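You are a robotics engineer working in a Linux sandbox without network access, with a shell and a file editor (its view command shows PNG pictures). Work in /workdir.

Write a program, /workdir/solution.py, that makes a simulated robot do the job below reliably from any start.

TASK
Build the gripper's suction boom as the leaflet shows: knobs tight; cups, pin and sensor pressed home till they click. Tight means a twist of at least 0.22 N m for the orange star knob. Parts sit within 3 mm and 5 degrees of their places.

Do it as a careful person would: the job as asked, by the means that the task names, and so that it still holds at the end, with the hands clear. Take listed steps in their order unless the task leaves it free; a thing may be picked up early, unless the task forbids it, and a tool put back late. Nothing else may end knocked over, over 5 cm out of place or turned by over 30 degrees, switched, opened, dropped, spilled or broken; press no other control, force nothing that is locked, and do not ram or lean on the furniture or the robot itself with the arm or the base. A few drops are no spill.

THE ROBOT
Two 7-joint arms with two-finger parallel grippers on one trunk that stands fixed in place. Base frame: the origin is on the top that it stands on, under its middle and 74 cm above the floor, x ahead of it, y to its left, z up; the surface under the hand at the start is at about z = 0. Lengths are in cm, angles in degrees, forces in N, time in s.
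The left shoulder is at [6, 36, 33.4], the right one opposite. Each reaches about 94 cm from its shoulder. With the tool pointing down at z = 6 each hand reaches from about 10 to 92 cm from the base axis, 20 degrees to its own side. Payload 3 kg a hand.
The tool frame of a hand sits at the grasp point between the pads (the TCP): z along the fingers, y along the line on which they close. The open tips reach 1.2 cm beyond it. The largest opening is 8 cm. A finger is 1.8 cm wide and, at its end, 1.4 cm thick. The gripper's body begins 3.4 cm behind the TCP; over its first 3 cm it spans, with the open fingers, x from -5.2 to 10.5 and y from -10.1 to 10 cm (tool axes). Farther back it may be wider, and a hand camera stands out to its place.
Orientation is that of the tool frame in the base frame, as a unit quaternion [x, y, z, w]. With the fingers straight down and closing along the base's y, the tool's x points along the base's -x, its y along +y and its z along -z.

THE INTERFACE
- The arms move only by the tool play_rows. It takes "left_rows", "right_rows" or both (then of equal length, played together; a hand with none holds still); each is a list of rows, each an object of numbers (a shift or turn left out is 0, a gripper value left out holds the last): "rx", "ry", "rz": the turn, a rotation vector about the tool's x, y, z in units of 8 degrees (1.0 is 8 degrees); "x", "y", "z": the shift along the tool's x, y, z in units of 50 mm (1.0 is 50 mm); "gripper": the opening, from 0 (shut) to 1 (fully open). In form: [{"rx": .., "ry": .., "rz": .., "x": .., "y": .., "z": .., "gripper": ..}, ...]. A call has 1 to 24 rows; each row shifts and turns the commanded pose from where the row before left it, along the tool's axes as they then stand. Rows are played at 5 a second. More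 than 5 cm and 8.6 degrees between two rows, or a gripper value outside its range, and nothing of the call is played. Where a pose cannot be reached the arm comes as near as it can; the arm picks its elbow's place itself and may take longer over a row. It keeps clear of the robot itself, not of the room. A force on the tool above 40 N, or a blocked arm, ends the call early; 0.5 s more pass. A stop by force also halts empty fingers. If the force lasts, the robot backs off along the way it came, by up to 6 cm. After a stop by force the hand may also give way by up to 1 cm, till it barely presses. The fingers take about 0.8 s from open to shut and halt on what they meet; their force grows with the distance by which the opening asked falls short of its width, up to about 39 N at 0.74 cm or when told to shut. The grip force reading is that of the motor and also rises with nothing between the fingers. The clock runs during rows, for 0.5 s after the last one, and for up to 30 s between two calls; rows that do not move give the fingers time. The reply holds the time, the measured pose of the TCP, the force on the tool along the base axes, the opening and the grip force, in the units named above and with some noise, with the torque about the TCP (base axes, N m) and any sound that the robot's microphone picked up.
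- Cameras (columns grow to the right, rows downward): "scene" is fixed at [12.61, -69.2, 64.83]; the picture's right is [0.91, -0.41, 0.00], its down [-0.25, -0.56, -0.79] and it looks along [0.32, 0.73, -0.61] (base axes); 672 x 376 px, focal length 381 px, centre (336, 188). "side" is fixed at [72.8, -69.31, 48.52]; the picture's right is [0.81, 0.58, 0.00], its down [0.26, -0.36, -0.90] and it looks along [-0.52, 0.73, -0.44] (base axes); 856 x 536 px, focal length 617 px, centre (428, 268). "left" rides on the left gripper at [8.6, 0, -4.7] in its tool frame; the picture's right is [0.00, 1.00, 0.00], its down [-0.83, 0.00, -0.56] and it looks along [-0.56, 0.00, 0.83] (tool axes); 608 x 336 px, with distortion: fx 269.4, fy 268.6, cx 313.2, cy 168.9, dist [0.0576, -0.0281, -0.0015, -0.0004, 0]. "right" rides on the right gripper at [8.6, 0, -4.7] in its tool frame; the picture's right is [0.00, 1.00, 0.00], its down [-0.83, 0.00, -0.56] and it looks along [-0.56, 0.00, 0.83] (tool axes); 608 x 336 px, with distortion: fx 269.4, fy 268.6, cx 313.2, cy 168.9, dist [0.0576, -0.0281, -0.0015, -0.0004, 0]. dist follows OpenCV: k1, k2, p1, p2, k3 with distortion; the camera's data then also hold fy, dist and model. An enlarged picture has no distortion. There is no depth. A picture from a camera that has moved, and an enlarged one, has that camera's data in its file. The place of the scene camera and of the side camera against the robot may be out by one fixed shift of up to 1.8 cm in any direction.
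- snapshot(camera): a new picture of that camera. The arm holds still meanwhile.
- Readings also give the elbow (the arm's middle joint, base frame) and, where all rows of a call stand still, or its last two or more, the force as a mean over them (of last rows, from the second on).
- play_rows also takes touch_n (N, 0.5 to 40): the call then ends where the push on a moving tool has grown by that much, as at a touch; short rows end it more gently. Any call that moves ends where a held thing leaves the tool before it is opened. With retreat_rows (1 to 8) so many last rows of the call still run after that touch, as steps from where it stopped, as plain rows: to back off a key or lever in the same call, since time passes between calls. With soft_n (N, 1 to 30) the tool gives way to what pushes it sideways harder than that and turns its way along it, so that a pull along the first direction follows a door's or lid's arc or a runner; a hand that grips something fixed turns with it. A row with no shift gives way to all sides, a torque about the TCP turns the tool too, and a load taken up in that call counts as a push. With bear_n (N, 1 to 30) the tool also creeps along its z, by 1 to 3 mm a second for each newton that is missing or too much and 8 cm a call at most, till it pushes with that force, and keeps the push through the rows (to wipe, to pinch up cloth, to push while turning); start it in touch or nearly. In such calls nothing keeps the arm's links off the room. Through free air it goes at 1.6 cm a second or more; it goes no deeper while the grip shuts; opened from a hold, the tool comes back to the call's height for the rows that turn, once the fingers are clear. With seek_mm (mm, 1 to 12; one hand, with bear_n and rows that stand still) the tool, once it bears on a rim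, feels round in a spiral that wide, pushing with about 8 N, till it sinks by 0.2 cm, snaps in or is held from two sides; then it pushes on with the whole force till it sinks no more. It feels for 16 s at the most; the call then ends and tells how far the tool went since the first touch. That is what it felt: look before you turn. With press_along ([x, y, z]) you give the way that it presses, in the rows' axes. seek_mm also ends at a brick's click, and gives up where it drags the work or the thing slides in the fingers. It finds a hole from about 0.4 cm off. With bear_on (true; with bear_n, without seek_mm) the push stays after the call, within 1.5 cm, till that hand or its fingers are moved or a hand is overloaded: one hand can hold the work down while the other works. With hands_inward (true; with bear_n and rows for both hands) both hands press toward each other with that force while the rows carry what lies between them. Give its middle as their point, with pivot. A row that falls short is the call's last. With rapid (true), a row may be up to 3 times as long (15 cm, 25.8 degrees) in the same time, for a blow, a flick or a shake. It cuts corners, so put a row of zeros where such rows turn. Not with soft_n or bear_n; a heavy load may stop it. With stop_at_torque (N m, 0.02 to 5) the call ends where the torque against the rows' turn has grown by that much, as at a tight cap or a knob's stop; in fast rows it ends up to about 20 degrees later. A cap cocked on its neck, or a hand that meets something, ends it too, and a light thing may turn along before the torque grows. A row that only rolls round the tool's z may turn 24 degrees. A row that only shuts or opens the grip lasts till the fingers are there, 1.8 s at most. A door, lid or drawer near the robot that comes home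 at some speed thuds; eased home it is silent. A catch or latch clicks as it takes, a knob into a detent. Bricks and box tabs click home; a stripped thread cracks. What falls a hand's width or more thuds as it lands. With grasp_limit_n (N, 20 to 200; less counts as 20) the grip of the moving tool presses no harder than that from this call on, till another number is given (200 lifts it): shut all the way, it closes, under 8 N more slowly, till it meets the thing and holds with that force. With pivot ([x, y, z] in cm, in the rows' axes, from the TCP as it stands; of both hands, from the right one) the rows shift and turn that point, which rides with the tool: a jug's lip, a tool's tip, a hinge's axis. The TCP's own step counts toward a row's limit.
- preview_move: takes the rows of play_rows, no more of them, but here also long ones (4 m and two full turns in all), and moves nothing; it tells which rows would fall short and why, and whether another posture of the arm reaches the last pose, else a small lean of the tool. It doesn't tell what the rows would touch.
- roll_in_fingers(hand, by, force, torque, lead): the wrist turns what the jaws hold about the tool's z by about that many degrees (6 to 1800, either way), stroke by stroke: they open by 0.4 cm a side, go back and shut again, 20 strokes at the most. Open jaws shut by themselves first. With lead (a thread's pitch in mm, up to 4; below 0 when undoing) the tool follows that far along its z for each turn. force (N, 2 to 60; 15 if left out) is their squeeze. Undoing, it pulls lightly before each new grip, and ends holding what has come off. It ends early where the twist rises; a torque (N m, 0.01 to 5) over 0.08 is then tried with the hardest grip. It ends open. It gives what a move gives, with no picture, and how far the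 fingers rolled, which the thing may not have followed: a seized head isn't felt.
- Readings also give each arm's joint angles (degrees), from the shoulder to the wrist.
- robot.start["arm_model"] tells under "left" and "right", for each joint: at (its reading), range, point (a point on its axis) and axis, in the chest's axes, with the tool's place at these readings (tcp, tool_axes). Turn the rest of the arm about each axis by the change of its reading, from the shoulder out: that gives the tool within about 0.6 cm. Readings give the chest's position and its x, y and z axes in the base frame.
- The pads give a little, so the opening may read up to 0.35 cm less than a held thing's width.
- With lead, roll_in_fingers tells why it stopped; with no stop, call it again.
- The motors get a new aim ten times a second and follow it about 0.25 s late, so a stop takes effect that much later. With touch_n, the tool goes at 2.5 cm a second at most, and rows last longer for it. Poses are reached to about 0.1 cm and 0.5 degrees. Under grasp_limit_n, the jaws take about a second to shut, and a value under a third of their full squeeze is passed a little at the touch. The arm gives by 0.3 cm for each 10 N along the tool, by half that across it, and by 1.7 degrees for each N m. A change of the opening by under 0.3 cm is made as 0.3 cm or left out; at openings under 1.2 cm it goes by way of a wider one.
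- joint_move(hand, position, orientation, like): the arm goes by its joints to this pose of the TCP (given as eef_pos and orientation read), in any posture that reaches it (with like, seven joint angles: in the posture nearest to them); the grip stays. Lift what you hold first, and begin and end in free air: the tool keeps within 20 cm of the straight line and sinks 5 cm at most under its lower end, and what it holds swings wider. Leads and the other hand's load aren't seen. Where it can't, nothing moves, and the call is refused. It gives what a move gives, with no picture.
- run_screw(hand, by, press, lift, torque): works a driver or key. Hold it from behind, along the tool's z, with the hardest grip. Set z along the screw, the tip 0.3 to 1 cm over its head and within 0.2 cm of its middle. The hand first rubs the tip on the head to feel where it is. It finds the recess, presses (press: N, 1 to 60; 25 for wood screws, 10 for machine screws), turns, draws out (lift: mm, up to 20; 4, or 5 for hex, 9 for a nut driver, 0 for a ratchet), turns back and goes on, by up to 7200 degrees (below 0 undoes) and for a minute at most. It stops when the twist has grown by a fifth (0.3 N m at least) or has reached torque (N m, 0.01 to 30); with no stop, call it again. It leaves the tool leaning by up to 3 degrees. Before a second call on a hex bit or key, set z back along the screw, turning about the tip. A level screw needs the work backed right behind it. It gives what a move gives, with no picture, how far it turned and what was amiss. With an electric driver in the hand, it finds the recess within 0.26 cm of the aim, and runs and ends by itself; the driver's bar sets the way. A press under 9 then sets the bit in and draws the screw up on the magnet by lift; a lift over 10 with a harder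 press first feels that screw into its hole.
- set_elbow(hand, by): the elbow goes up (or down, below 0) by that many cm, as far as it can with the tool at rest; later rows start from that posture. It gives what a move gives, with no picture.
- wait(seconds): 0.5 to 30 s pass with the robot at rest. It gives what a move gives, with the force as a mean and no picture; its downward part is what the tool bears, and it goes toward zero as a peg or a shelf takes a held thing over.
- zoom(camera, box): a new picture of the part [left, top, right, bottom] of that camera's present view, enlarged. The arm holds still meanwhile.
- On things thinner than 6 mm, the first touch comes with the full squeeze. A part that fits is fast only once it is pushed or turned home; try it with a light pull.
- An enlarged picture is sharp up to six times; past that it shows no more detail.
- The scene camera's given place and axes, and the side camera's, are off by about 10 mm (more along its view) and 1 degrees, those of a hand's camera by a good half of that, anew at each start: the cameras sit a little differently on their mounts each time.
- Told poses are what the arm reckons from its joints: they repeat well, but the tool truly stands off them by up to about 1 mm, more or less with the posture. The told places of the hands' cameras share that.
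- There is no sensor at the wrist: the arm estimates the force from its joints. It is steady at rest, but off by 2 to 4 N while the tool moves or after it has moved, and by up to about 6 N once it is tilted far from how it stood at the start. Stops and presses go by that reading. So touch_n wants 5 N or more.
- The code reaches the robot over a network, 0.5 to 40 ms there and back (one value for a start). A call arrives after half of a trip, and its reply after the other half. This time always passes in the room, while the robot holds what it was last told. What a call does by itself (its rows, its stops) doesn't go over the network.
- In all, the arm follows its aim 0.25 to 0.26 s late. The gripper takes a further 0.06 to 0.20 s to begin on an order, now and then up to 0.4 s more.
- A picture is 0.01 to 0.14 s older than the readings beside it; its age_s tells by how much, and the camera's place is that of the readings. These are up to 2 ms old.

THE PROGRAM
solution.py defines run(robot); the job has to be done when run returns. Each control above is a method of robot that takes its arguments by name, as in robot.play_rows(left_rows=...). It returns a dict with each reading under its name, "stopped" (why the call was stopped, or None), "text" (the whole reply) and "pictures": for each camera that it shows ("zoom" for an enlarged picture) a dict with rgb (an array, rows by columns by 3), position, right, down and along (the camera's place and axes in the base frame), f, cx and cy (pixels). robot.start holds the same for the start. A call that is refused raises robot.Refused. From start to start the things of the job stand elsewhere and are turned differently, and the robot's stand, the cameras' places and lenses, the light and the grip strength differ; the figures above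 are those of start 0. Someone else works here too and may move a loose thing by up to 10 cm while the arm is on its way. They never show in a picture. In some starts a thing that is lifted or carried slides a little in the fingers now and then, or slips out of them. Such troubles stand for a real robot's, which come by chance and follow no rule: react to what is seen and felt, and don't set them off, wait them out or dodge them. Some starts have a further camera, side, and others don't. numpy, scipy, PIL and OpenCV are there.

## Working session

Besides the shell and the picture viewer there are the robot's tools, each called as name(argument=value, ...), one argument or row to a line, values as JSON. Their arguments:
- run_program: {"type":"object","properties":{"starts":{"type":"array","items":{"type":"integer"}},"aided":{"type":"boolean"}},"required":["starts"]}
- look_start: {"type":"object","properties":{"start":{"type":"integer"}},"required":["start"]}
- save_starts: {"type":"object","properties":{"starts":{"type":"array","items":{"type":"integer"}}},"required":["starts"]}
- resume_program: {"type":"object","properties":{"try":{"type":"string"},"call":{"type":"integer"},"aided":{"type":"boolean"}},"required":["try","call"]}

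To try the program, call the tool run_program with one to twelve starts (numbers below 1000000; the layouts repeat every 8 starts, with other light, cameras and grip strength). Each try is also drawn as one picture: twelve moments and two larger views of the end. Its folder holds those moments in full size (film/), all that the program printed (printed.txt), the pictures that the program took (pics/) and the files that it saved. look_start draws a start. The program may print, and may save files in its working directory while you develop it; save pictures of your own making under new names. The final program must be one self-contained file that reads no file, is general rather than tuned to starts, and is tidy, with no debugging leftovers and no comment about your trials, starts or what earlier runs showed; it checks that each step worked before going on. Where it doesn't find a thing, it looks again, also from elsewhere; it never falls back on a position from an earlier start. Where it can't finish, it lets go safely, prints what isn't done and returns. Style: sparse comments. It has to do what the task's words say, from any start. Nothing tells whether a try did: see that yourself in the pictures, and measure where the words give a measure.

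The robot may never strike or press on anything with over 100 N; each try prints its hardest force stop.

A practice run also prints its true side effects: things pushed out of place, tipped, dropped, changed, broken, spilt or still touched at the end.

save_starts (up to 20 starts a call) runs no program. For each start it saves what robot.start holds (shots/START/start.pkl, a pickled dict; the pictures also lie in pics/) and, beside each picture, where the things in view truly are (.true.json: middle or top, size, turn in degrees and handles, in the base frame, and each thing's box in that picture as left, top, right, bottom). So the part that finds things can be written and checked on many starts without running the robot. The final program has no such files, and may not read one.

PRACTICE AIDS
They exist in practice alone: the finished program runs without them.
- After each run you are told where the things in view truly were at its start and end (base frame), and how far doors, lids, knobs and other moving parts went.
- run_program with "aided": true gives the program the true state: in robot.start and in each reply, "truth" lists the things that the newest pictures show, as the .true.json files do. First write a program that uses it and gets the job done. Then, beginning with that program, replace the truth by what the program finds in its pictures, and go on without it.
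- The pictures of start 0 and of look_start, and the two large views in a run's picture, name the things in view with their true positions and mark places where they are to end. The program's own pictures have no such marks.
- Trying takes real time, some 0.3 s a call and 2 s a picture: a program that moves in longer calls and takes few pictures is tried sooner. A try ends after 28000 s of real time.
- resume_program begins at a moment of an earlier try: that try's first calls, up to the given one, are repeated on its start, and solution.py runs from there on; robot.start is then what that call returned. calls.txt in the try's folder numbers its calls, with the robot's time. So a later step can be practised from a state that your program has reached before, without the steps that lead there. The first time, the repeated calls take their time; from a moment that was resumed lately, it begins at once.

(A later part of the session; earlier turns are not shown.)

```bash
cd /workdir; cat dev/p2_vision.py
```

```text
# ---------------------------------------------------------------- pictures

HUES = {'red': (-3, 11), 'orange': (22, 12), 'yellow': (56, 22), 'blue': (222, 26)}
RAY_STEPS = np.r_[np.geomspace(0.006, 0.3, 28), np.linspace(0.32, 0.9, 30)]


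def ramp(value, low, high):
    return np.clip((value - low) / (high - low), 0, 1)


class Picture:
    """An undistorted picture of a hand camera with its colour and edge maps."""

    def __init__(self, data, hand, tool, opening):
        self.rgb, self.f = data['rgb'], data['f']
        self.centre = np.array([data['cx'], data['cy']], float)
        self.size = np.array(self.rgb.shape[1::-1])
        self.hand, self.tool = hand, tool
        self.fingers = Thing('hand', tool, fingers(round(opening, 1)))
        self.maps = {}

    @property
    def camera(self):
        return self.tool @ self.hand.mount

    def project(self, points, camera=None):
        local = carried(inverse(self.camera if camera is None else camera), points)
        return local[..., :2] / np.maximum(local[..., 2:], 0.1) * self.f + self.centre

    def on_level(self, pixels, z):
        eye = self.camera
        rays = np.c_[(np.atleast_2d(pixels) - self.centre) / self.f, np.ones(len(np.atleast_2d(pixels)))] @ eye[:3, :3].T
        return eye[:3, 3] + rays * (z - eye[2, 3]) / np.minimum(rays[:, 2:], -0.05)

    def shows(self, points, things):
        """Which of the points lie in the picture with none of the things in front."""
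        pixels = self.project(points)
        seen = ((pixels > 3) & (pixels < self.size - 4)).all(1)
        rays = points[seen, None] + (self.camera[:3, 3] - points[seen, None]) * RAY_STEPS[:, None]
        seen[seen] = distance([self.fingers, *things], rays, 0.0).min(1, initial=0) > -0.02
        return seen

    def colour(self, name, blur=0):
        """How surely each pixel has that colour, from 0 to 1."""
        if (name, blur) in self.maps:
            return self.maps[name, blur]
        if blur:
            value = cv2.GaussianBlur(self.colour(name), (0, 0), blur)
        else:
            rgb = cv2.GaussianBlur(self.rgb.astype(np.float32), (0, 0), 0.9)
            hue, saturation, bright = cv2.split(cv2.cvtColor(rgb, cv2.COLOR_RGB2HSV))
            red, green, blue = cv2.split(np.log(rgb + 12))
            greenness = green - (red + blue) / 2
            if name in HUES:
                middle, half = HUES[name]
                value = ramp(np.abs(wrap(hue - middle)), half + 4, half - 4) * ramp(bright, 20, 40)
                value *= ramp(saturation, 0.5, 0.62) if name == 'blue' else ramp(saturation, 0.28, 0.45)
            else:
                value = ramp(greenness, 0.17, 0.09) * ramp(saturation * bright, 85, 55) * ramp(red - blue, 0.6, 0.4)
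                value *= ramp(bright, 150, 100) if name == 'black' else ramp(bright, 35, 70)
        self.maps[name, blur] = value
        return value

    def slopes(self, blur):
        """Colour gradients, scaled so that every clear edge peaks at about 1."""
        if ('slopes', blur) not in self.maps:
            smooth = cv2.GaussianBlur(np.sqrt(self.rgb.astype(np.float32) + 4), (0, 0), blur)
            gx, gy = (cv2.Sobel(smooth, -1, k, 1 - k, scale=(blur + 0.6) / 8) for k in (1, 0))
            peak = cv2.dilate(np.sqrt((gx ** 2 + gy ** 2).sum(2)), np.ones((2 * blur + 7, 2 * blur + 7)))
            gain = 1 / np.sqrt(cv2.blur(peak, (3, 3)) ** 2 + 0.5 ** 2)[..., None]
            self.maps['slopes', blur] = gx * gain, gy * gain
        return self.maps['slopes', blur]

    def silhouette(self, things, grow):
        mask = np.zeros(self.rgb.shape[:2], np.uint8)
        for thing in things:
            for piece in thing.pieces:
                points = carried(thing.pose, skin(piece, 1.0))
                points = points[carried(inverse(self.camera), points)[:, 2] > 1]
                if len(points):
                    cv2.fillConvexPoly(mask, cv2.convexHull(self.project(points).round().astype(np.int32)), 1)
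        return cv2.dilate(mask, np.ones((2 * grow + 1, 2 * grow + 1), np.uint8)) > 0


def sample(image, pixels):
    return cv2.remap(image, pixels.astype(np.float32), None, cv2.INTER_LINEAR, borderMode=cv2.BORDER_REPLICATE)


def edges_of(thing, eye, spacing):
    """Points and directions of the thing's edges and of its outline as seen from eye."""
    eye = carried(inverse(thing.pose), eye)
    points, directions = [], []
    for piece in thing.pieces:
        for z in {piece.z0, piece.z1}:
            ring, along = rim(piece, z, spacing)
            points.append(ring)
            directions.append(along)
        height = piece.z1 - piece.z0
        if height and not piece.lobes:
            if piece.hu:
                feet = tops = [(a * piece.hu, b * piece.hv) for a in (-1, 1) for b in (-1, 1)]
            else:
                u, v = eye[0] - piece.u, eye[1] - piece.v
                cosine = (piece.r0 + (piece.r1 - piece.r0) * (eye[2] - piece.z0) / height) / (math.hypot(u, v) + 1e-6)
                angles = [math.atan2(v, u) + s * math.acos(cosine) for s in (-1, 1)] if abs(cosine) < 1 else []
                feet, tops = ([(r * math.cos(a), r * math.sin(a)) for a in angles] for r in (piece.r0, piece.r1))
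            count = math.ceil(height / spacing)
            for foot, top in zip(feet, tops):
                foot, top = np.r_[foot, piece.z0], np.r_[top, piece.z1]
                points.append(foot + (piece.u, piece.v, 0) + np.outer(np.arange(count) + 0.5, top - foot) / count)
                directions.append(np.tile(top - foot, (count, 1)))
    directions = np.vstack(directions) @ thing.pose[:3, :3].T
    return carried(thing.pose, np.vstack(points)), directions / np.linalg.norm(directions, axis=1, keepdims=True)


@lru_cache(None)
def paint(pieces, spacing):
    """For each colour, points just under the surface of the pieces that have it."""
    result = {}
    for piece in pieces:
        if piece.colour and piece.z1 > piece.z0:
            inset = min(0.15, (piece.z1 - piece.z0) / 3)
            core = piece._replace(z0=piece.z0 + inset, z1=piece.z1 - inset, **{
                name: getattr(piece, name) - inset for name in ('hu', 'hv', 'r0', 'r1') if getattr(piece, name)})
            points = skin(core, spacing)
            for mark in pieces:
                if mark.z1 == mark.z0:
                    points = points[piece_distance(mark._replace(z0=-9, z1=99), points) > 0.05]
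            result.setdefault(piece.colour, []).append(points)
    return {colour: np.vstack(points) for colour, points in result.items()}


class Template:
    """The edges and colours that a picture should show of some things."""

    def __init__(self, picture, things, others):
        self.picture = picture
        everything = [*things, *others]
        spacing = round(0.08 * math.sqrt(extent(things)), 2)
        points, directions = map(np.vstack, zip(*(edges_of(t, picture.camera[:3, 3], spacing) for t in things)))
        seen = picture.shows(points, everything)
        self.edges, self.directions = points[seen], directions[seen]
        self.colours, self.count, self.grain = [], 0, 2.5 * spacing
        for thing in things:
            for colour, points in paint(thing.pieces, self.grain).items():
                points = carried(thing.pose, points)
                rest = tuple(piece for piece in thing.pieces if piece.colour != colour)
                cover = [t for t in everything if t is not thing] + ([Thing('', thing.pose, rest)] if rest else [])
                points = points[picture.shows(points, cover)]
                if len(points):
                    self.colours.append((colour, points))
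                    self.count += len(points)
        self.length = len(self.edges) * spacing
        self.scale = picture.f / np.linalg.norm(things[0].middle() - picture.camera[:3, 3])

    def match(self, motions, blur):
        """For each motion of the things, the shares of edge and of colour that the picture bears out."""
        picture = self.picture
        poses = (inverse(picture.camera) @ motions).astype(np.float32)

        def pixels(points):
            local = points.astype(np.float32) @ poses[:, :3, :3].transpose(0, 2, 1) + poses[:, None, :3, 3]
            return local[..., :2] / np.maximum(local[..., 2:], 0.1) * np.float32(picture.f) + np.float32(picture.centre)

        at = pixels(self.edges)
        along = pixels(self.edges + 0.1 * self.directions) - at
        along /= np.linalg.norm(along, axis=2, keepdims=True) + 1e-6
        gx, gy = (sample(slope, at) for slope in picture.slopes(blur))
        across = np.linalg.norm(gx * along[..., 1:] - gy * along[..., :1], axis=2)
        strength = np.maximum(across - np.linalg.norm(gx * along[..., :1] + gy * along[..., 1:], axis=2), 0)
        edge = (strength ** 1.5).mean(1)
        if not self.count:
            return edge, edge * 0 + 1
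        return edge, sum(sample(picture.colour(c, blur), pixels(p)).sum(1) for c, p in self.colours) / self.count


Fit = namedtuple('Fit', 'motion edge colour length')


def fit(things, pictures, others, spread, pivot=None, rounds=10, tries=250):
    """Finds the rigid motion of the things, within spread about the pivot, that matches the pictures best."""
    pivot = frame(*things[0].middle()) if pivot is None else pivot
    spread = np.array(spread, float)
    free = np.flatnonzero(spread)
    lever = spread * np.repeat([1, math.radians(extent(things) / 3)], 3)
    rng = np.random.default_rng(0)

    def motions(draws):
        deltas = np.zeros((len(draws), 6))
        deltas[:, free] = draws * spread[free]
        result = np.tile(np.eye(4), (len(draws), 1, 1))
        result[:, :3, :3] = Rotation.from_rotvec(deltas[:, 3:], degrees=True).as_matrix()
        result[:, :3, 3] = deltas[:, :3]
        return pivot @ result @ inverse(pivot)

    mean, cover = np.zeros(len(free)), np.eye(len(free))
    for step in range(rounds):
        if step in (0, rounds // 2):
            start = motions(mean[None])[0]
            moved = [thing.at(start @ thing.pose) for thing in things]
            templates = [Template(picture, moved, others) for picture in pictures]
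            templates = [t for t in templates if len(t.edges) > 8]
            if not templates:
                return Fit(start, 0.0, 0.0, 0.0)
            weights = np.array([t.length for t in templates]) / sum(t.length for t in templates)
        draws = rng.multivariate_normal(mean, cover, tries * (2 if step == 0 else 1))
        draws[0] = mean
        trial = motions(draws) @ inverse(start)
        wander = (np.sqrt(np.diag(cover)) * lever[free]).max() * min(1.0, 2.5 - 2.5 * (step + 1) / rounds)
        score = -0.004 * (draws ** 2).sum(1)
        for template, weight in zip(templates, weights):
            blur = min((1, 2, 4, 8), key=lambda b: abs(b - 0.35 * wander * template.scale))
            edge, colour = template.match(trial, blur)
            score += weight * (edge + (0.6 if step < rounds // 2 else 0.2) * colour)
        best = draws[np.argsort(-score)[:tries // 10]]
        cover = 0.25 * cover + 0.9 * np.cov(best.T).reshape(cover.shape) + 0.3 * np.outer(*[best.mean(0) - mean] * 2)
        mean = best.mean(0)
    motion = motions(mean[None])
    edge, colour = weights @ np.array([t.match(motion @ inverse(start), 1) for t in templates])[..., 0]
    return Fit(motion[0], float(edge), float(colour), sum(t.length for t in templates))


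GRID = 0.4
AREA = (4, 70, -66, 74)


def sightings(thing, colour, pictures, known, yaws, least):
    """Poses on the table where the pictures, less the known things, have a patch of the thing's colour and form."""
    points = carried(thing.pose, paint(thing.pieces, GRID / 2)[colour])
    xs, ys = np.arange(*AREA[:2], GRID), np.arange(*AREA[2:], GRID)
    cells = np.stack(np.meshgrid(xs, ys, np.percentile(points[:, 2], 75), indexing='ij'), -1)[:, :, 0]
    total, count = np.zeros((2, len(xs), len(ys)), np.float32)
    for picture in pictures:
        pixels = picture.project(cells)
        valid = sample(1 - picture.silhouette([picture.fingers, *known], 1).astype(np.float32), pixels)
        valid *= ((pixels > 0) & (pixels < picture.size - 1)).all(2)
        total += valid * sample(picture.colour(colour), pixels)
        count += valid
    share = total / np.maximum(count, 0.5)
    half = math.ceil(np.abs(points[:, :2]).max() * 1.2 / GRID) + 5
    scores = []
    for yaw in yaws:
        body = np.zeros((2 * half + 1, 2 * half + 1), np.float32)
        body[tuple(np.round(carried(frame(yaw=yaw), points)[:, :2] / GRID).astype(int).T + half)] = 1
        halo = cv2.dilate(body, np.ones((7, 7))) - cv2.dilate(body, np.ones((3, 3)))
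        scores.append(cv2.filter2D(share, -1, body / body.sum() - 0.8 * halo / halo.sum(), borderType=cv2.BORDER_CONSTANT))
    best = np.max(scores, 0)
    peaks = np.argwhere((best >= cv2.dilate(best, np.ones((7, 7)))) & (best > least))
    peaks = sorted(peaks, key=lambda peak: -best[tuple(peak)])
    turn = np.argmax(scores, 0)
    return [(float(best[i, j]), frame(xs[i], ys[j], 0, yaws[turn[i, j]]) @ thing.pose) for i, j in peaks]


def dark_spots(picture, width):
    """Middles of the dark round spots that are about width pixels wide."""
    grey = cv2.GaussianBlur(picture.rgb.astype(np.float32).mean(2), (0, 0), 0.7)
    size = int(1.2 * width) * 2 + 1
    ground = cv2.morphologyEx(grey, cv2.MORPH_CLOSE, cv2.getStructuringElement(cv2.MORPH_ELLIPSE, (size, size)))
    _, _, stats, middles = cv2.connectedComponentsWithStats((grey < 0.55 * ground).astype(np.uint8))
    left, top, wide, high, area = stats.T
    good = (area > 0.3 * width ** 2) & (area < 1.6 * width ** 2) & (area > 0.66 * wide * high)
    good &= (left > 1) & (top > 1) & (left + wide < picture.size[0] - 1) & (top + high < picture.size[1] - 1)
    return middles[good]
```

```bash
cd /workdir; cat dev/p3_motion.py dev/p4_world.py
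```

```text
# ---------------------------------------------------------------- one arm

FULL_OPENING = 8.0
CAMERA_TILT = 34.0


def axes_of(data):
    u, _, v = np.linalg.svd(np.c_[data['right'], data['down'], data['along']])
    return u @ v


@lru_cache(None)
def hand_points(opening):
    """Points on the hand and the margin that each is to keep from things."""
    tips = np.vstack([skin(piece, 0.5) for piece in fingers(opening)])
    body = np.vstack([skin(piece, 0.75 if piece.z1 > -7 else 2.0) for piece in BODY])
    return np.vstack([tips, body]), np.r_[np.full(len(tips), 0.15), np.full(len(body), 0.45)]


def room(poses, opening, things, cap=1.5):
    """The least spare distance between the hand at these poses and the things or the table."""
    points, margins = hand_points(round(opening, 1))
    points = np.array([carried(pose, points) for pose in poses])
    return float((np.minimum(distance(things, points, cap + 0.45), points[..., 2]) - margins).min())


def between(a, b, step, swing=8.0):
    """Poses on the straight way from a to b, without a."""
    turn = turn_between(a, b)
    count = max(1, math.ceil(gap(a, b) / step - 1e-6), math.ceil(np.linalg.norm(turn) / swing - 1e-6))
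    return [pose_of(a[:3, 3] + share * (b[:3, 3] - a[:3, 3]), (a @ twist(np.r_[0, 0, 0, share * turn]))[:3, :3])
            for share in np.arange(1, count + 1) / count]


def through(poses, step):
    return [pose for a, b in zip(poses, poses[1:]) for pose in between(a, b, step)]


class Hand:
    def __init__(self, robot, side):
        self.robot, self.side = robot, side
        self.outward = 1 if side == 'left' else -1
        self.reply = robot.start
        self.shoulder = np.add(robot.start['chest position'], robot.start['arm_model'][side]['point'][0])
        self.lens = robot.start['pictures'][side]
        self.told_mount = inverse(self.pose) @ pose_of(self.lens['position'], axes_of(self.lens))
        self.mount = self.told_mount
        self.aim = self.pose
        self.load = None

    def reading(self, name):
        return self.reply[f'{self.side}_{name}']

    @property
    def pose(self):
        return pose_of(self.reading('eef_pos'), Rotation.from_quat(self.reading('orientation')).as_matrix())

    @property
    def opening(self):
        return self.reading('opening')

    def rows(self, poses):
        rows = []
        for a, b in zip([self.aim, *poses], poses):
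            values = np.r_[carried(inverse(a), b[:3, 3]) / 5, turn_between(a, b) / 8]
            rows.append(dict(zip(('x', 'y', 'z', 'rx', 'ry', 'rz'), values.tolist())))
        return rows

    def play(self, poses, opening=None, rest=1, **options):
        """Plays the poses as rows and tells whether they ran to their end."""
        poses = [*poses, *[poses[-1]] * rest]
        for first in range(0, len(poses), 24):
            part = poses[first:first + 24]
            rows = self.rows(part)
            if opening is not None and first == 0:
                rows[0]['gripper'] = min(1.0, opening / FULL_OPENING)
            self.reply = self.robot.play_rows(**{self.side + '_rows': rows}, **options)
            pose = self.pose
            if self.reply['stopped'] or 'out of reach' in self.reply['text']:
                self.aim = pose
                return False
            self.aim = part[-1]
        return True

    def go(self, poses, step=3.0, **options):
        """Moves through free air, and corrects the reckoning of the commanded pose by the measured one."""
        if not self.play(through([self.aim, *poses], step), **options):
            raise Trouble(f"the {self.side} hand was stopped: {self.reply['stopped'] or 'out of reach'}")
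        error = np.r_[carried(inverse(self.aim), self.pose[:3, 3]), turn_between(self.aim, self.pose)]
        self.aim = self.aim @ twist(0.3 * error)

    def feel(self, pose, step, force=6.0):
        """Moves toward the pose and tells whether the hand met something."""
        return not self.play(between(self.aim, pose, step), rest=0, touch_n=force)

    def grip(self, opening, **options):
        self.play([self.aim], opening, rest=2, **options)

    def reaches(self, poses):
        picks = np.unique(np.linspace(0, len(poses) - 1, 24).round().astype(int))
        try:
            reply = self.robot.preview_move(**{self.side + '_rows': self.rows([poses[k] for k in picks])})
        except self.robot.Refused:
            return False
        return 'fall short' not in reply['text']

    def polar(self, pose):
        """Radius, heading and height about the shoulder, and the tool's roll and lean against that heading."""
        x, y = pose[:2, 3] - self.shoulder[:2]
        heading = math.degrees(math.atan2(y, x))
        axes = (frame(yaw=-heading) @ pose @ DOWN)[:3, :3]
        swing = np.cross([0, 0, 1], axes[:, 2])
        swing *= math.degrees(math.acos(np.clip(axes[2, 2], -1, 1))) / (np.linalg.norm(swing) + 1e-12)
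        level = Rotation.from_rotvec(-swing, degrees=True).as_matrix() @ axes
        middle = -45 * self.outward
        roll = middle + wrap(math.degrees(math.atan2(level[1, 0], level[0, 0])) - middle)
        return np.array([math.hypot(x, y), heading, pose[2, 3], roll, *swing[:2]])

    def from_polar(self, radius, heading, z, roll=0.0, swing_x=0.0, swing_y=0.0):
        return frame(*self.shoulder[:2], z, heading) @ twist([radius, 0, 0, swing_x, swing_y, 0]) @ frame(yaw=roll) @ DOWN

    def arc(self, a, b):
        """Poses from a to b that keep off the shoulder and inside the range of the last joint."""
        start, end = self.polar(a), self.polar(b)
        change = np.abs(end - start)
        count = math.ceil(max(gap(a, b) / 5, (change[1] + change[3] + change[4:].sum()) / 15, 1))
        return [self.from_polar(*(start + (end - start) * k / count)) for k in range(1, count)] + [b]

    def strain(self, pose):
        """How awkward the pose is for the arm; infinite where it is out of the question."""
        _, heading, _, roll, *_ = self.polar(pose)
        out = frame(yaw=heading)[:3, 0]
        ahead = np.cross(np.cross([0, 0, 1], out), -pose[:3, 2])
        wrist = pose[:3, 3] - 20.7 * pose[:3, 2] - 8.8 * ahead / (np.linalg.norm(ahead) + 1e-9)
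        span = np.linalg.norm(wrist - self.shoulder)
        roll = abs(roll + 45 * self.outward)
        if not 16 < span < 71 or roll > 160 or abs(heading) > 110:
            return math.inf
        return (max(0, 25 - span) * 0.6 + max(0, span - 58) * 0.15 + max(0, roll - 115) * 0.06 + roll * 0.002
                + max(0, -heading * self.outward - 70) * 0.1)

    def picture(self, things=None, border=1.0):
        """A picture of the things, enlarged, or of the whole view."""
        size = np.array(self.lens['rgb'].shape[1::-1], float)
        middle, half = size / 2, size / 2
        if things:
            local = carried(inverse(self.pose @ self.mount), np.vstack([thing.points(1.0) for thing in things]))
            depth = np.maximum(local[:, 2:], 3.0)
            pixels = local[:, :2] / depth * self.lens['f'] + (self.lens['cx'], self.lens['cy'])
            pad = border * self.lens['f'] / np.median(depth)
            low, high = np.clip([pixels.min(0) - pad, pixels.max(0) + pad], 0, size)
            half = size / 2 * np.clip(((high - low) / size).max(), 0.2, 1)
            middle = np.clip((low + high) / 2, half, size - half)
        reply = self.robot.zoom(camera=self.side, box=np.r_[middle - half, middle + half].round().astype(int).tolist())
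        data = reply['pictures']['zoom']
        tool = pose_of(self.reading('eef_pos'), axes_of(data) @ self.told_mount[:3, :3].T)
        return Picture(data, self, tool, self.opening)

    def viewing(self, point, span, yaw, tilt=-CAMERA_TILT):
        """The tool pose from which the camera looks at the point."""
        pose = frame(yaw=yaw, pitch=-tilt) @ DOWN
        return shifted(pose, *(np.asarray(point) - carried(pose @ self.mount, (0, 0, span))))


# ---------------------------------------------------------------- what is where

COLOURS = {'block': 'red', 'cup': 'blue', 'knob': 'orange', 'spring': 'yellow', 'arm': 'black'}
COUNTS = {'arm': 3, 'block': 1, 'knob': 4, 'spring': 3, 'cup': 3, 'sensor': 1, 'pin': 1}
SYMMETRY = {'arm': 360, 'block': 360, 'knob': 60}


def on_table(shift, turn):
    return shift, shift, 0, 0, 0, turn


def move(things, motion):
    for thing in things:
        thing.pose = motion @ thing.pose


def best_views(pictures, thing, count=3):
    """The pictures that show most of the thing, those from straight above first."""
    def worth(picture):
        eye = picture.camera[:3, 3] - thing.middle()
        return picture.shows(thing.points(2.5), []).mean() * (eye[2] / np.linalg.norm(eye)) ** 2

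    return sorted(pictures, key=worth, reverse=True)[:count] if len(pictures) > count else pictures


def best_fit(guesses, pictures, others, spread, finalists=2):
    """Fits each group of things in guesses, and gives the group that matches best with its fit."""
    pictures = best_views(pictures, guesses[0][0])

    def run(groups, **effort):
        results = [(group, fit(group, pictures, others, spread, **effort)) for group in groups]
        for group, result in results:
            move(group, result.motion)
        return sorted(results, key=lambda item: -item[1].edge - 0.4 * item[1].colour)

    if len(guesses) > finalists:
        guesses = [group for group, _ in run(guesses, rounds=5, tries=120)[:finalists]]
    return run(guesses)[0]


def both_ways(things):
    middle = frame(*things[0].middle())
    return [things, [thing.at(middle @ frame(yaw=180) @ inverse(middle) @ thing.pose) for thing in things]]


def variants(thing):
    """The thing, and the turns of it that look much the same."""
    symmetry = SYMMETRY.get(thing.kind)
    if symmetry == 360:
        return both_ways([thing.at(thing.pose)])
    return [[thing.at(thing.pose @ frame(yaw=yaw))] for yaw in ((0, symmetry / 2) if symmetry else (0,))]


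def calibrate(hand, pictures, boom):
    """Finds how the hand's camera truly sits, and the boom's pose, from the holes in the boom's top."""
    holes = np.array([(0, v, 7.0) for v in HOLES])
    spots = [dark_spots(p, 0.7 * p.f / (p.camera[2, 3] - 7) * abs(p.camera[2, 2])) for p in pictures]
    start, mount = boom.pose, hand.mount
    slack = np.array([1, 1, 1.5, 1, 1, 1, 5, 5, 5])

    def place(x):
        hand.mount, boom.pose = mount @ twist(x[:6]), start @ frame(x[6], x[7], 0, x[8])

    def misses(x, pairs):
        place(x)
        errors = [(p.project(carried(boom.pose, holes[k])) - at).ravel() * (p.camera[2, 3] - 7) / p.f
                  for p, (k, at) in zip(pictures, pairs)]
        return np.concatenate([*errors, 0.05 * x / slack])

    x = np.zeros(9)
    for tolerance in (1.2, 0.6, 0.25):
        pairs = []
        for picture, found in zip(pictures, spots):
            apart = np.linalg.norm(picture.on_level(found, 7)[:, None] - carried(boom.pose, holes), axis=2)
            near = apart.min(1) < tolerance
            pairs.append((apart.argmin(1)[near], found[near]))
        x = least_squares(misses, x, args=(pairs,), loss='soft_l1', f_scale=0.04).x
        errors = misses(x, pairs)[:-9]
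    return len(errors) // 2, float(np.sqrt(np.mean(errors ** 2))) if len(errors) else math.inf


class World:
    def __init__(self, hands):
        self.fixed = [Thing('base', frame(*hand.shoulder[:2])) for hand in hands] + [Thing('pole', frame())]
        self.loose, self.fitted = [], []
        self.boom = self.leaflet = self.rack = None

    def things(self, *left_out):
        return [thing for thing in self.fixed + self.fitted + self.loose if thing not in left_out]

    def find_boom(self, pictures):
        for _, pose in sightings(Thing('boom', frame()), 'grey', pictures, self.fixed, range(-90, 90, 2), 0.35)[:3]:
            (boom,), result = best_fit(both_ways([Thing('boom', pose)]), pictures, self.fixed, on_table(1.2, 1.5))
            log('boom', xyy(boom.pose), result[1:])
            if result.edge > 0.25 and result.colour > 0.55:
                self.boom = boom
                self.fixed.append(boom)
                return

    def find_leaflet(self, pictures):
        sill = Thing('leaflet', frame(), (box(0, 5, -21, 21, 0, 4, 'grey'),))
        guesses = [[Thing('leaflet', shifted(pose, z=0.3) @ frame(pitch=30))]
                   for _, pose in sightings(sill, 'grey', pictures, self.fixed, range(-40, 41, 4), 0.15)[:6]]
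        if guesses:
            (leaflet,), result = best_fit(guesses, pictures, self.fixed, on_table(2.5, 5))
            log('leaflet', xyy(leaflet.pose), result[1:])
            if result.edge > 0.25 and result.colour > 0.55:
                self.leaflet = leaflet
                self.fixed.append(leaflet)

    def find_rack(self, pictures):
        for _, pose in sightings(Thing('sensor', frame(z=0.5)), 'orange', pictures, self.things(), [0], 0.1)[:3]:
            guesses = []
            for yaw in range(0, 360, 45):
                rack = shifted(pose, z=-0.5) @ frame(yaw=yaw) @ frame(-3)
                guesses.append([Thing('sensor', pose), Thing('pin', rack @ frame(-3, 0, 0.5)), Thing('rack', rack)])
            (sensor, pin, rack), result = best_fit(guesses, pictures, self.things(), on_table(0.8, 15))
            log('rack', xyy(rack.pose), result[1:])
            if result.edge > 0.25 and result.colour > 0.55:
                self.rack = rack
                self.fixed.append(rack)
                self.loose += [sensor, pin]
                return

    def in_bounds(self, thing):
        u, v, _ = carried(inverse(self.boom.pose), thing.middle())
        return abs(u) < 36 and abs(v) < 60

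    def count(self, kind):
        return sum(thing.kind == kind for thing in self.loose + self.fitted)

    def forget_gone(self, picture):
        """Drops the loose things that are not where the picture should show them."""
        for thing in list(self.loose):
            if thing.kind in COLOURS:
                template = Template(picture, [thing], self.things(thing))
                whole = len(paint(thing.pieces, template.grain)[COLOURS[thing.kind]])
                if template.count > 0.5 * whole and template.match(np.eye(4)[None], 1)[1][0] < 0.4:
                    log('GONE', thing.kind, xyy(thing.pose))
                    self.loose.remove(thing)

    def find_loose(self, pictures, kinds=COLOURS):
        for kind in kinds:
            symmetry = SYMMETRY.get(kind, 0)
            rest = Thing(kind, frame(z=0.8 * (kind == 'cup')))
            yaws = range(0, 360, 10) if symmetry == 360 else [0]
            for score, pose in sightings(rest, COLOURS[kind], pictures, self.things(), yaws, 0.25)[:10]:
                guess = Thing(kind, pose)
                if distance(self.things(), guess.middle()) < 0.3 or not self.in_bounds(guess):
                    continue
                guesses = variants(guess)
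                (thing,), result = best_fit(guesses, pictures, self.things(), on_table(0.9, 12 * bool(symmetry)))
                sound = distance(self.things(), thing.points()).min() > -0.7
                log(kind, xyy(thing.pose), round(score, 2), np.round(result[1:], 2), sound)
                if result.edge > 0.38 and result.colour > 0.6 and sound:
                    self.loose.append(thing)
```

```bash
cd /workdir; cat dev/p5_plan.py dev/dbg.py dev/build.sh
```

```text
# ---------------------------------------------------------------- planning

# Where a part is gripped: u, z, its width there, the turns of the hand on it, and those fit for mounting it.
GRIPS = {
    'arm': [(5, 5.0, 1.2, range(0, 360, 15), (0,))],
    'block': [(0, 3.25, 3.6, (0, 180), (0, 180)), *((u, 2.7, 3.6, (0, 180), ()) for u in (-5, -3, 3, 5))],
    'knob': [(0, 2.3, 2.97, range(0, 360, 60), range(0, 360, 60))],
    'spring': [(0, 2.4, 1.95, range(0, 360, 15), range(0, 360, 15))],
    'cup': [(0, 2.5, 4.1, range(0, 360, 15), range(0, 360, 15))],
    'sensor': [(0, 5.9, 1.8, range(0, 360, 15), range(0, 360, 15))],
    'pin': [(0, 7.2, 1.4, range(0, 360, 15), range(0, 360, 15))],
}
# Height above its seat at which a part is clear of what takes it, and at which it is due to stop.
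ENTRY = {'arm': (2.0, 0.0), 'block': (2.0, 0.0), 'knob': (0.8, 0.65), 'spring': (4.3, 0.0), 'cup': (0.9, 0.1),
         'sensor': (1.1, 0.1), 'pin': (1.1, 0.1)}
HOVER = {'arm': 5.0, 'block': 5.0, 'knob': 3.0, 'spring': 5.8, 'cup': 2.6, 'sensor': 3.0, 'pin': 3.0}
STROKE = 180
APPROACH = 6.0

Grasp = namedtuple('Grasp', 'u z width spin tilt final')
Plan = namedtuple('Plan', 'cost hand part grasp way seat')


def held_at(grasp):
    return frame(grasp.u, 0, grasp.z, grasp.spin, -grasp.tilt) @ DOWN


def wide(kind, grasp):
    """The opening with which the fingers go round the part."""
    return grasp.width + {'cup': 2.2, 'knob': 1.2}.get(kind, 1.4)


def grasps(kind):
    return [Grasp(u, z, width, spin, tilt, spin in final and not (kind == 'knob' and tilt))
            for u, z, width, spins, final in GRIPS[kind] for spin in spins
            for tilt in (0, -12, 12, -24, 24, -35, 35, -45)]


def crowding(spare):
    return math.inf if spare < 0 else 2.5 * max(0.0, 0.8 - spare)


def cargo_room(part, motions, things):
    points = part.points(0.7)
    return float(distance(things, np.array([carried(motion, points) for motion in motions]), 2.0).min())


def pick_cost(hand, part, grasp, things):
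    """The cost of taking the part with this grasp, and the direction in which the hand comes and goes."""
    pose = part.pose @ held_at(grasp)
    ways = [np.array([0, 0, 1.0])]
    if lean(pose) > 5 and part.points()[:, 2].min() < 0.3:
        ways.append(-pose[:3, 2])
    solid = [thing for thing in things if thing.kind not in ('rack', 'strip')]
    start = min(0.2, cargo_room(part, [np.eye(4)], solid)) - 0.06
    for extra, way in enumerate(ways):
        motions = [frame(*way * d) for d in (0, 0.7, 1.5, 2.5, 4, APPROACH)]
        motions += [shifted(motions[-1], z=z) for z in (3, 6)]
        poses = [motion @ pose for motion in motions]
        cost = crowding(room(poses[:1], wide(part.kind, grasp), things))
        if cost < math.inf:
            cost = max(cost, crowding(room(poses[1:], wide(part.kind, grasp), things)))
        if cost < math.inf and cargo_room(part, motions[1:], solid) >= start:
            if room(poses[:6], wide(part.kind, grasp), [part]) > -0.1:
                return cost + 0.3 * extra + hand.strain(poses[5]) / 2, way
    return math.inf, None


def place_poses(kind, grasp, seat, mounting):
    pose = seat @ held_at(grasp)
    poses = [shifted(pose, z=z) for z in (HOVER[kind] if mounting else 3.0, 1.5, 0)]
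    if kind == 'knob' and mounting:
        poses += [pose @ frame(yaw=yaw) for yaw in range(30, STROKE + 1, 30)]
    return poses


def place_cost(hand, kind, grasp, seat, things, mounting):
    """The cost of setting a part on the seat with this grasp, and the seat turned as suits the hand best."""
    turns = (0,) if mounting and SYMMETRY.get(kind) == 360 else range(0, 360, 15)
    options = []
    for turn in turns:
        turned = seat @ frame(yaw=turn)
        poses = place_poses(kind, grasp, turned, mounting)
        options.append((max(hand.strain(pose) for pose in poses), turned, poses))
    best = (math.inf, seat)
    for strain, turned, poses in sorted(options, key=lambda option: option[0]):
        if strain >= best[0]:
            break
        spare = room(poses, 3.9 if kind == 'knob' else wide(kind, grasp), things)
        cost = strain + crowding(spare + 0.1) * (0.4 if mounting else 1)
        if cost < best[0]:
            best = (cost, turned)
    return best


def plans(hands, part, things, placing, final):
    """Ways to take the part and set it down, in batches from the cheapest on; placing(hand, grasp) rates the latter."""
    options = []
    for hand in hands:
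        for grasp in grasps(part.kind):
            pose = part.pose @ held_at(grasp)
            if (grasp.final or not final) and pose[2, 2] < -0.6:
                options.append((hand.strain(pose) + lean(pose) / 30, hand, grasp))
    batch, places = [], {}
    for prior, hand, grasp in sorted(options, key=lambda option: option[0]):
        if prior == math.inf:
            break
        alike = grasp if SYMMETRY.get(part.kind) == 360 else grasp._replace(spin=0)
        if (hand, alike) not in places:
            places[hand, alike] = placing(hand, alike)
        cost, seat = places[hand, alike]
        if cost < math.inf:
            extra, way = pick_cost(hand, part, grasp, things)
            if extra < math.inf:
                batch.append(Plan(prior + cost + extra, hand, part, grasp, way, seat @ frame(yaw=alike.spin - grasp.spin)))
        if len(batch) >= 30 or batch and prior > min(plan.cost for plan in batch):
            yield from sorted(batch, key=lambda plan: plan.cost)
            batch = []
    yield from sorted(batch, key=lambda plan: plan.cost)


def route(hand, goal, things, opening):
    """Poses by which the hand and its load get to the goal clear of the things, or None."""
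    start, load = hand.aim, hand.load

    def spare(poses):
        least = room(poses, opening, things, 2.5)
        if load:
            least = min(least, cargo_room(load, [pose @ inverse(start) for pose in poses], things))
        return least

    def eased(pose, z, ease):
        place = hand.polar(pose)
        place[2] = z
        while ease and place[0] < 40 and hand.strain(hand.from_polar(*place)) > 1:
            place[0] += 2
        return hand.from_polar(*place)

    floor = min(spare([start]), spare([goal]), 0.3) - 0.05
    top = max(start[2, 3], goal[2, 3])
    for lift in (None, 0, 3, 6, 10, 15, 22):
        for ease in (False, True):
            a, b = (start, goal) if lift is None else (eased(start, top + lift, ease), eased(goal, top + lift, ease))
            if ease and (lift is None or max(gap(a, shifted(start, z=a[2, 3] - start[2, 3])),
                                             gap(b, shifted(goal, z=b[2, 3] - goal[2, 3]))) < 0.1):
                continue
            across = hand.arc(a, b)
            if max(map(hand.strain, [a, *across])) == math.inf or spare(through([a, *across], 2.0)) < 1.2:
                continue
            poses = [*([a] if gap(start, a) > 0.01 else []), *across, *([goal] if gap(b, goal) > 0.01 else [])]
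            if spare(through([start, a], 1.5) + through([b, goal], 1.5)) >= floor and hand.reaches(poses):
                return poses
    return None


# ---- dev only
import pickle, time, traceback
np.set_printoptions(precision=2, suppress=True, linewidth=200)
LOG = open('log.txt', 'w')
class Spy:
    def __init__(s, robot):
        s.r = robot; s.start = robot.start; s.Refused = robot.Refused; s.n = 0; s.clock = 0; s.truth = None
    def __getattr__(s, name):
        def f(**k):
            try:
                r = getattr(s.r, name)(**k)
            except s.r.Refused as e:
                s.n += 1
                log('REFUSED', name, e); raise
            s.n += 1
            s.clock = r.get('clock', s.clock)
            if 'truth' in r and name in ('zoom', 'snapshot'):
                T = r['truth']; s.truth = T['things'] if isinstance(T, dict) else T
            if name == 'preview_move':
                if 'fall short' in r['text']: log('  preview', ' '.join(r['text'].split())[:170])
            elif 'left_eef_pos' in r:
                h = 'left' if 'left_rows' in k or k.get('hand') == 'left' else 'right'
                extra = {a: v for a, v in r.items() if not a.startswith(('left_', 'right_', 'chest', 'left joints', 'right joints', 'stopped', 'stops so')) and a not in ('text', 'truth', 'pictures', 'clock')}
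                R = Rotation.from_quat(r[h + '_orientation']).as_matrix()
                log('  ', h[0], len(k.get(h + '_rows', [])), {a: v for a, v in k.items() if 'rows' not in a} or '', r[h + '_eef_pos'], 'yaw %.0f lean %.0f' % (np.degrees(np.arctan2(-R[0, 1], R[1, 1])), np.degrees(np.arccos(min(1, -R[2, 2])))), 'F', r[h + '_wrist_force'], 'Tz', r[h + '_torque'][2], 'op', r[h + '_opening'], r[h + '_grip_force'],
                    (r['stopped'] or '').replace('the force on the tool changed by as much as was asked', 'TOUCH').split('; the comm')[0][:200], extra or '')
            return r
        return f
SPY = []
def log(*a):
    print('%d %.0f' % (SPY[0].n, SPY[0].clock) if SPY else '', *a, file=LOG, flush=True)
def xyy(T):
    return np.r_[T[:3, 3], np.degrees(np.arctan2(T[1, 0], T[0, 0])), np.degrees(np.arccos(np.clip(T[2, 2], -1, 1)))]
_picture = Hand.picture
def picture(self, *a, **k):
    p = _picture(self, *a, **k)
    ok, png = cv2.imencode('.png', p.rgb[:, :, ::-1])
    p.name = 'p%04d' % SPY[0].n
    p.truth = SPY[0].truth
    pickle.dump(dict(png=png, f=p.f, cx=p.centre[0], cy=p.centre[1], side=self.side, tool=p.tool, opening=self.opening, mount=self.mount, told=self.told_mount, truth=SPY[0].truth, load=None if self.load is None else (self.load.kind, self.load.pose)), open(p.name + '.pkl', 'wb'))
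    log('PIC', p.name, self.side, 'f %.0f' % p.f)
    return p
Hand.picture = picture
KN = {'black cup arm': 'arm', 'yellow stem spring': 'spring', 'red locator block': 'block', 'blue bellows cup': 'cup', 'tall locating pin': 'pin', 'orange-tipped sensor': 'sensor', 'orange star knob': 'knob'}
MID = {'arm': (2.3, 0, 3.65), 'block': (0, 0, 1.5), 'knob': (0, 0, 1.2), 'spring': (0, 0, 1.65), 'cup': (0, 0, 2.05), 'pin': (0, 0, 5.05), 'sensor': (0, 0, 4.05)}
def check_truth(thing, picture):
    T = [t for t in getattr(picture, 'truth', None) or [] if KN.get(t['name']) == thing.kind]
    if T:
        m = carried(thing.pose, MID[thing.kind])
        t = min(T, key=lambda t: np.linalg.norm(m - t['centre']))
        sy = SYMMETRY.get(thing.kind)
        log('    truth err', m - t['centre'], 'yaw %.1f' % ((xyy(thing.pose)[3] - t['yaw'] - 90 - 30 * (sy == 60) + sy / 2) % sy - sy / 2) if sy else '', 'tilt', t['tilt'], 'vs %.1f' % xyy(thing.pose)[4])
def run(robot):
    robot = Spy(robot); SPY.append(robot)
    t0 = time.process_time()
    job = Job(robot)
    try:
        job.build()
        log('DONE', time.process_time() - t0); print('done')
    except Exception as e:
        log(traceback.format_exc()); print('failed:', repr(e))
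cd /workdir; cat dev/p1_geom.py dev/p2_vision.py dev/p3_motion.py dev/p4_world.py dev/p5_plan.py dev/p6_job.py dev/dbg.py $1 > solution.py; python -m py_compile solution.py
```

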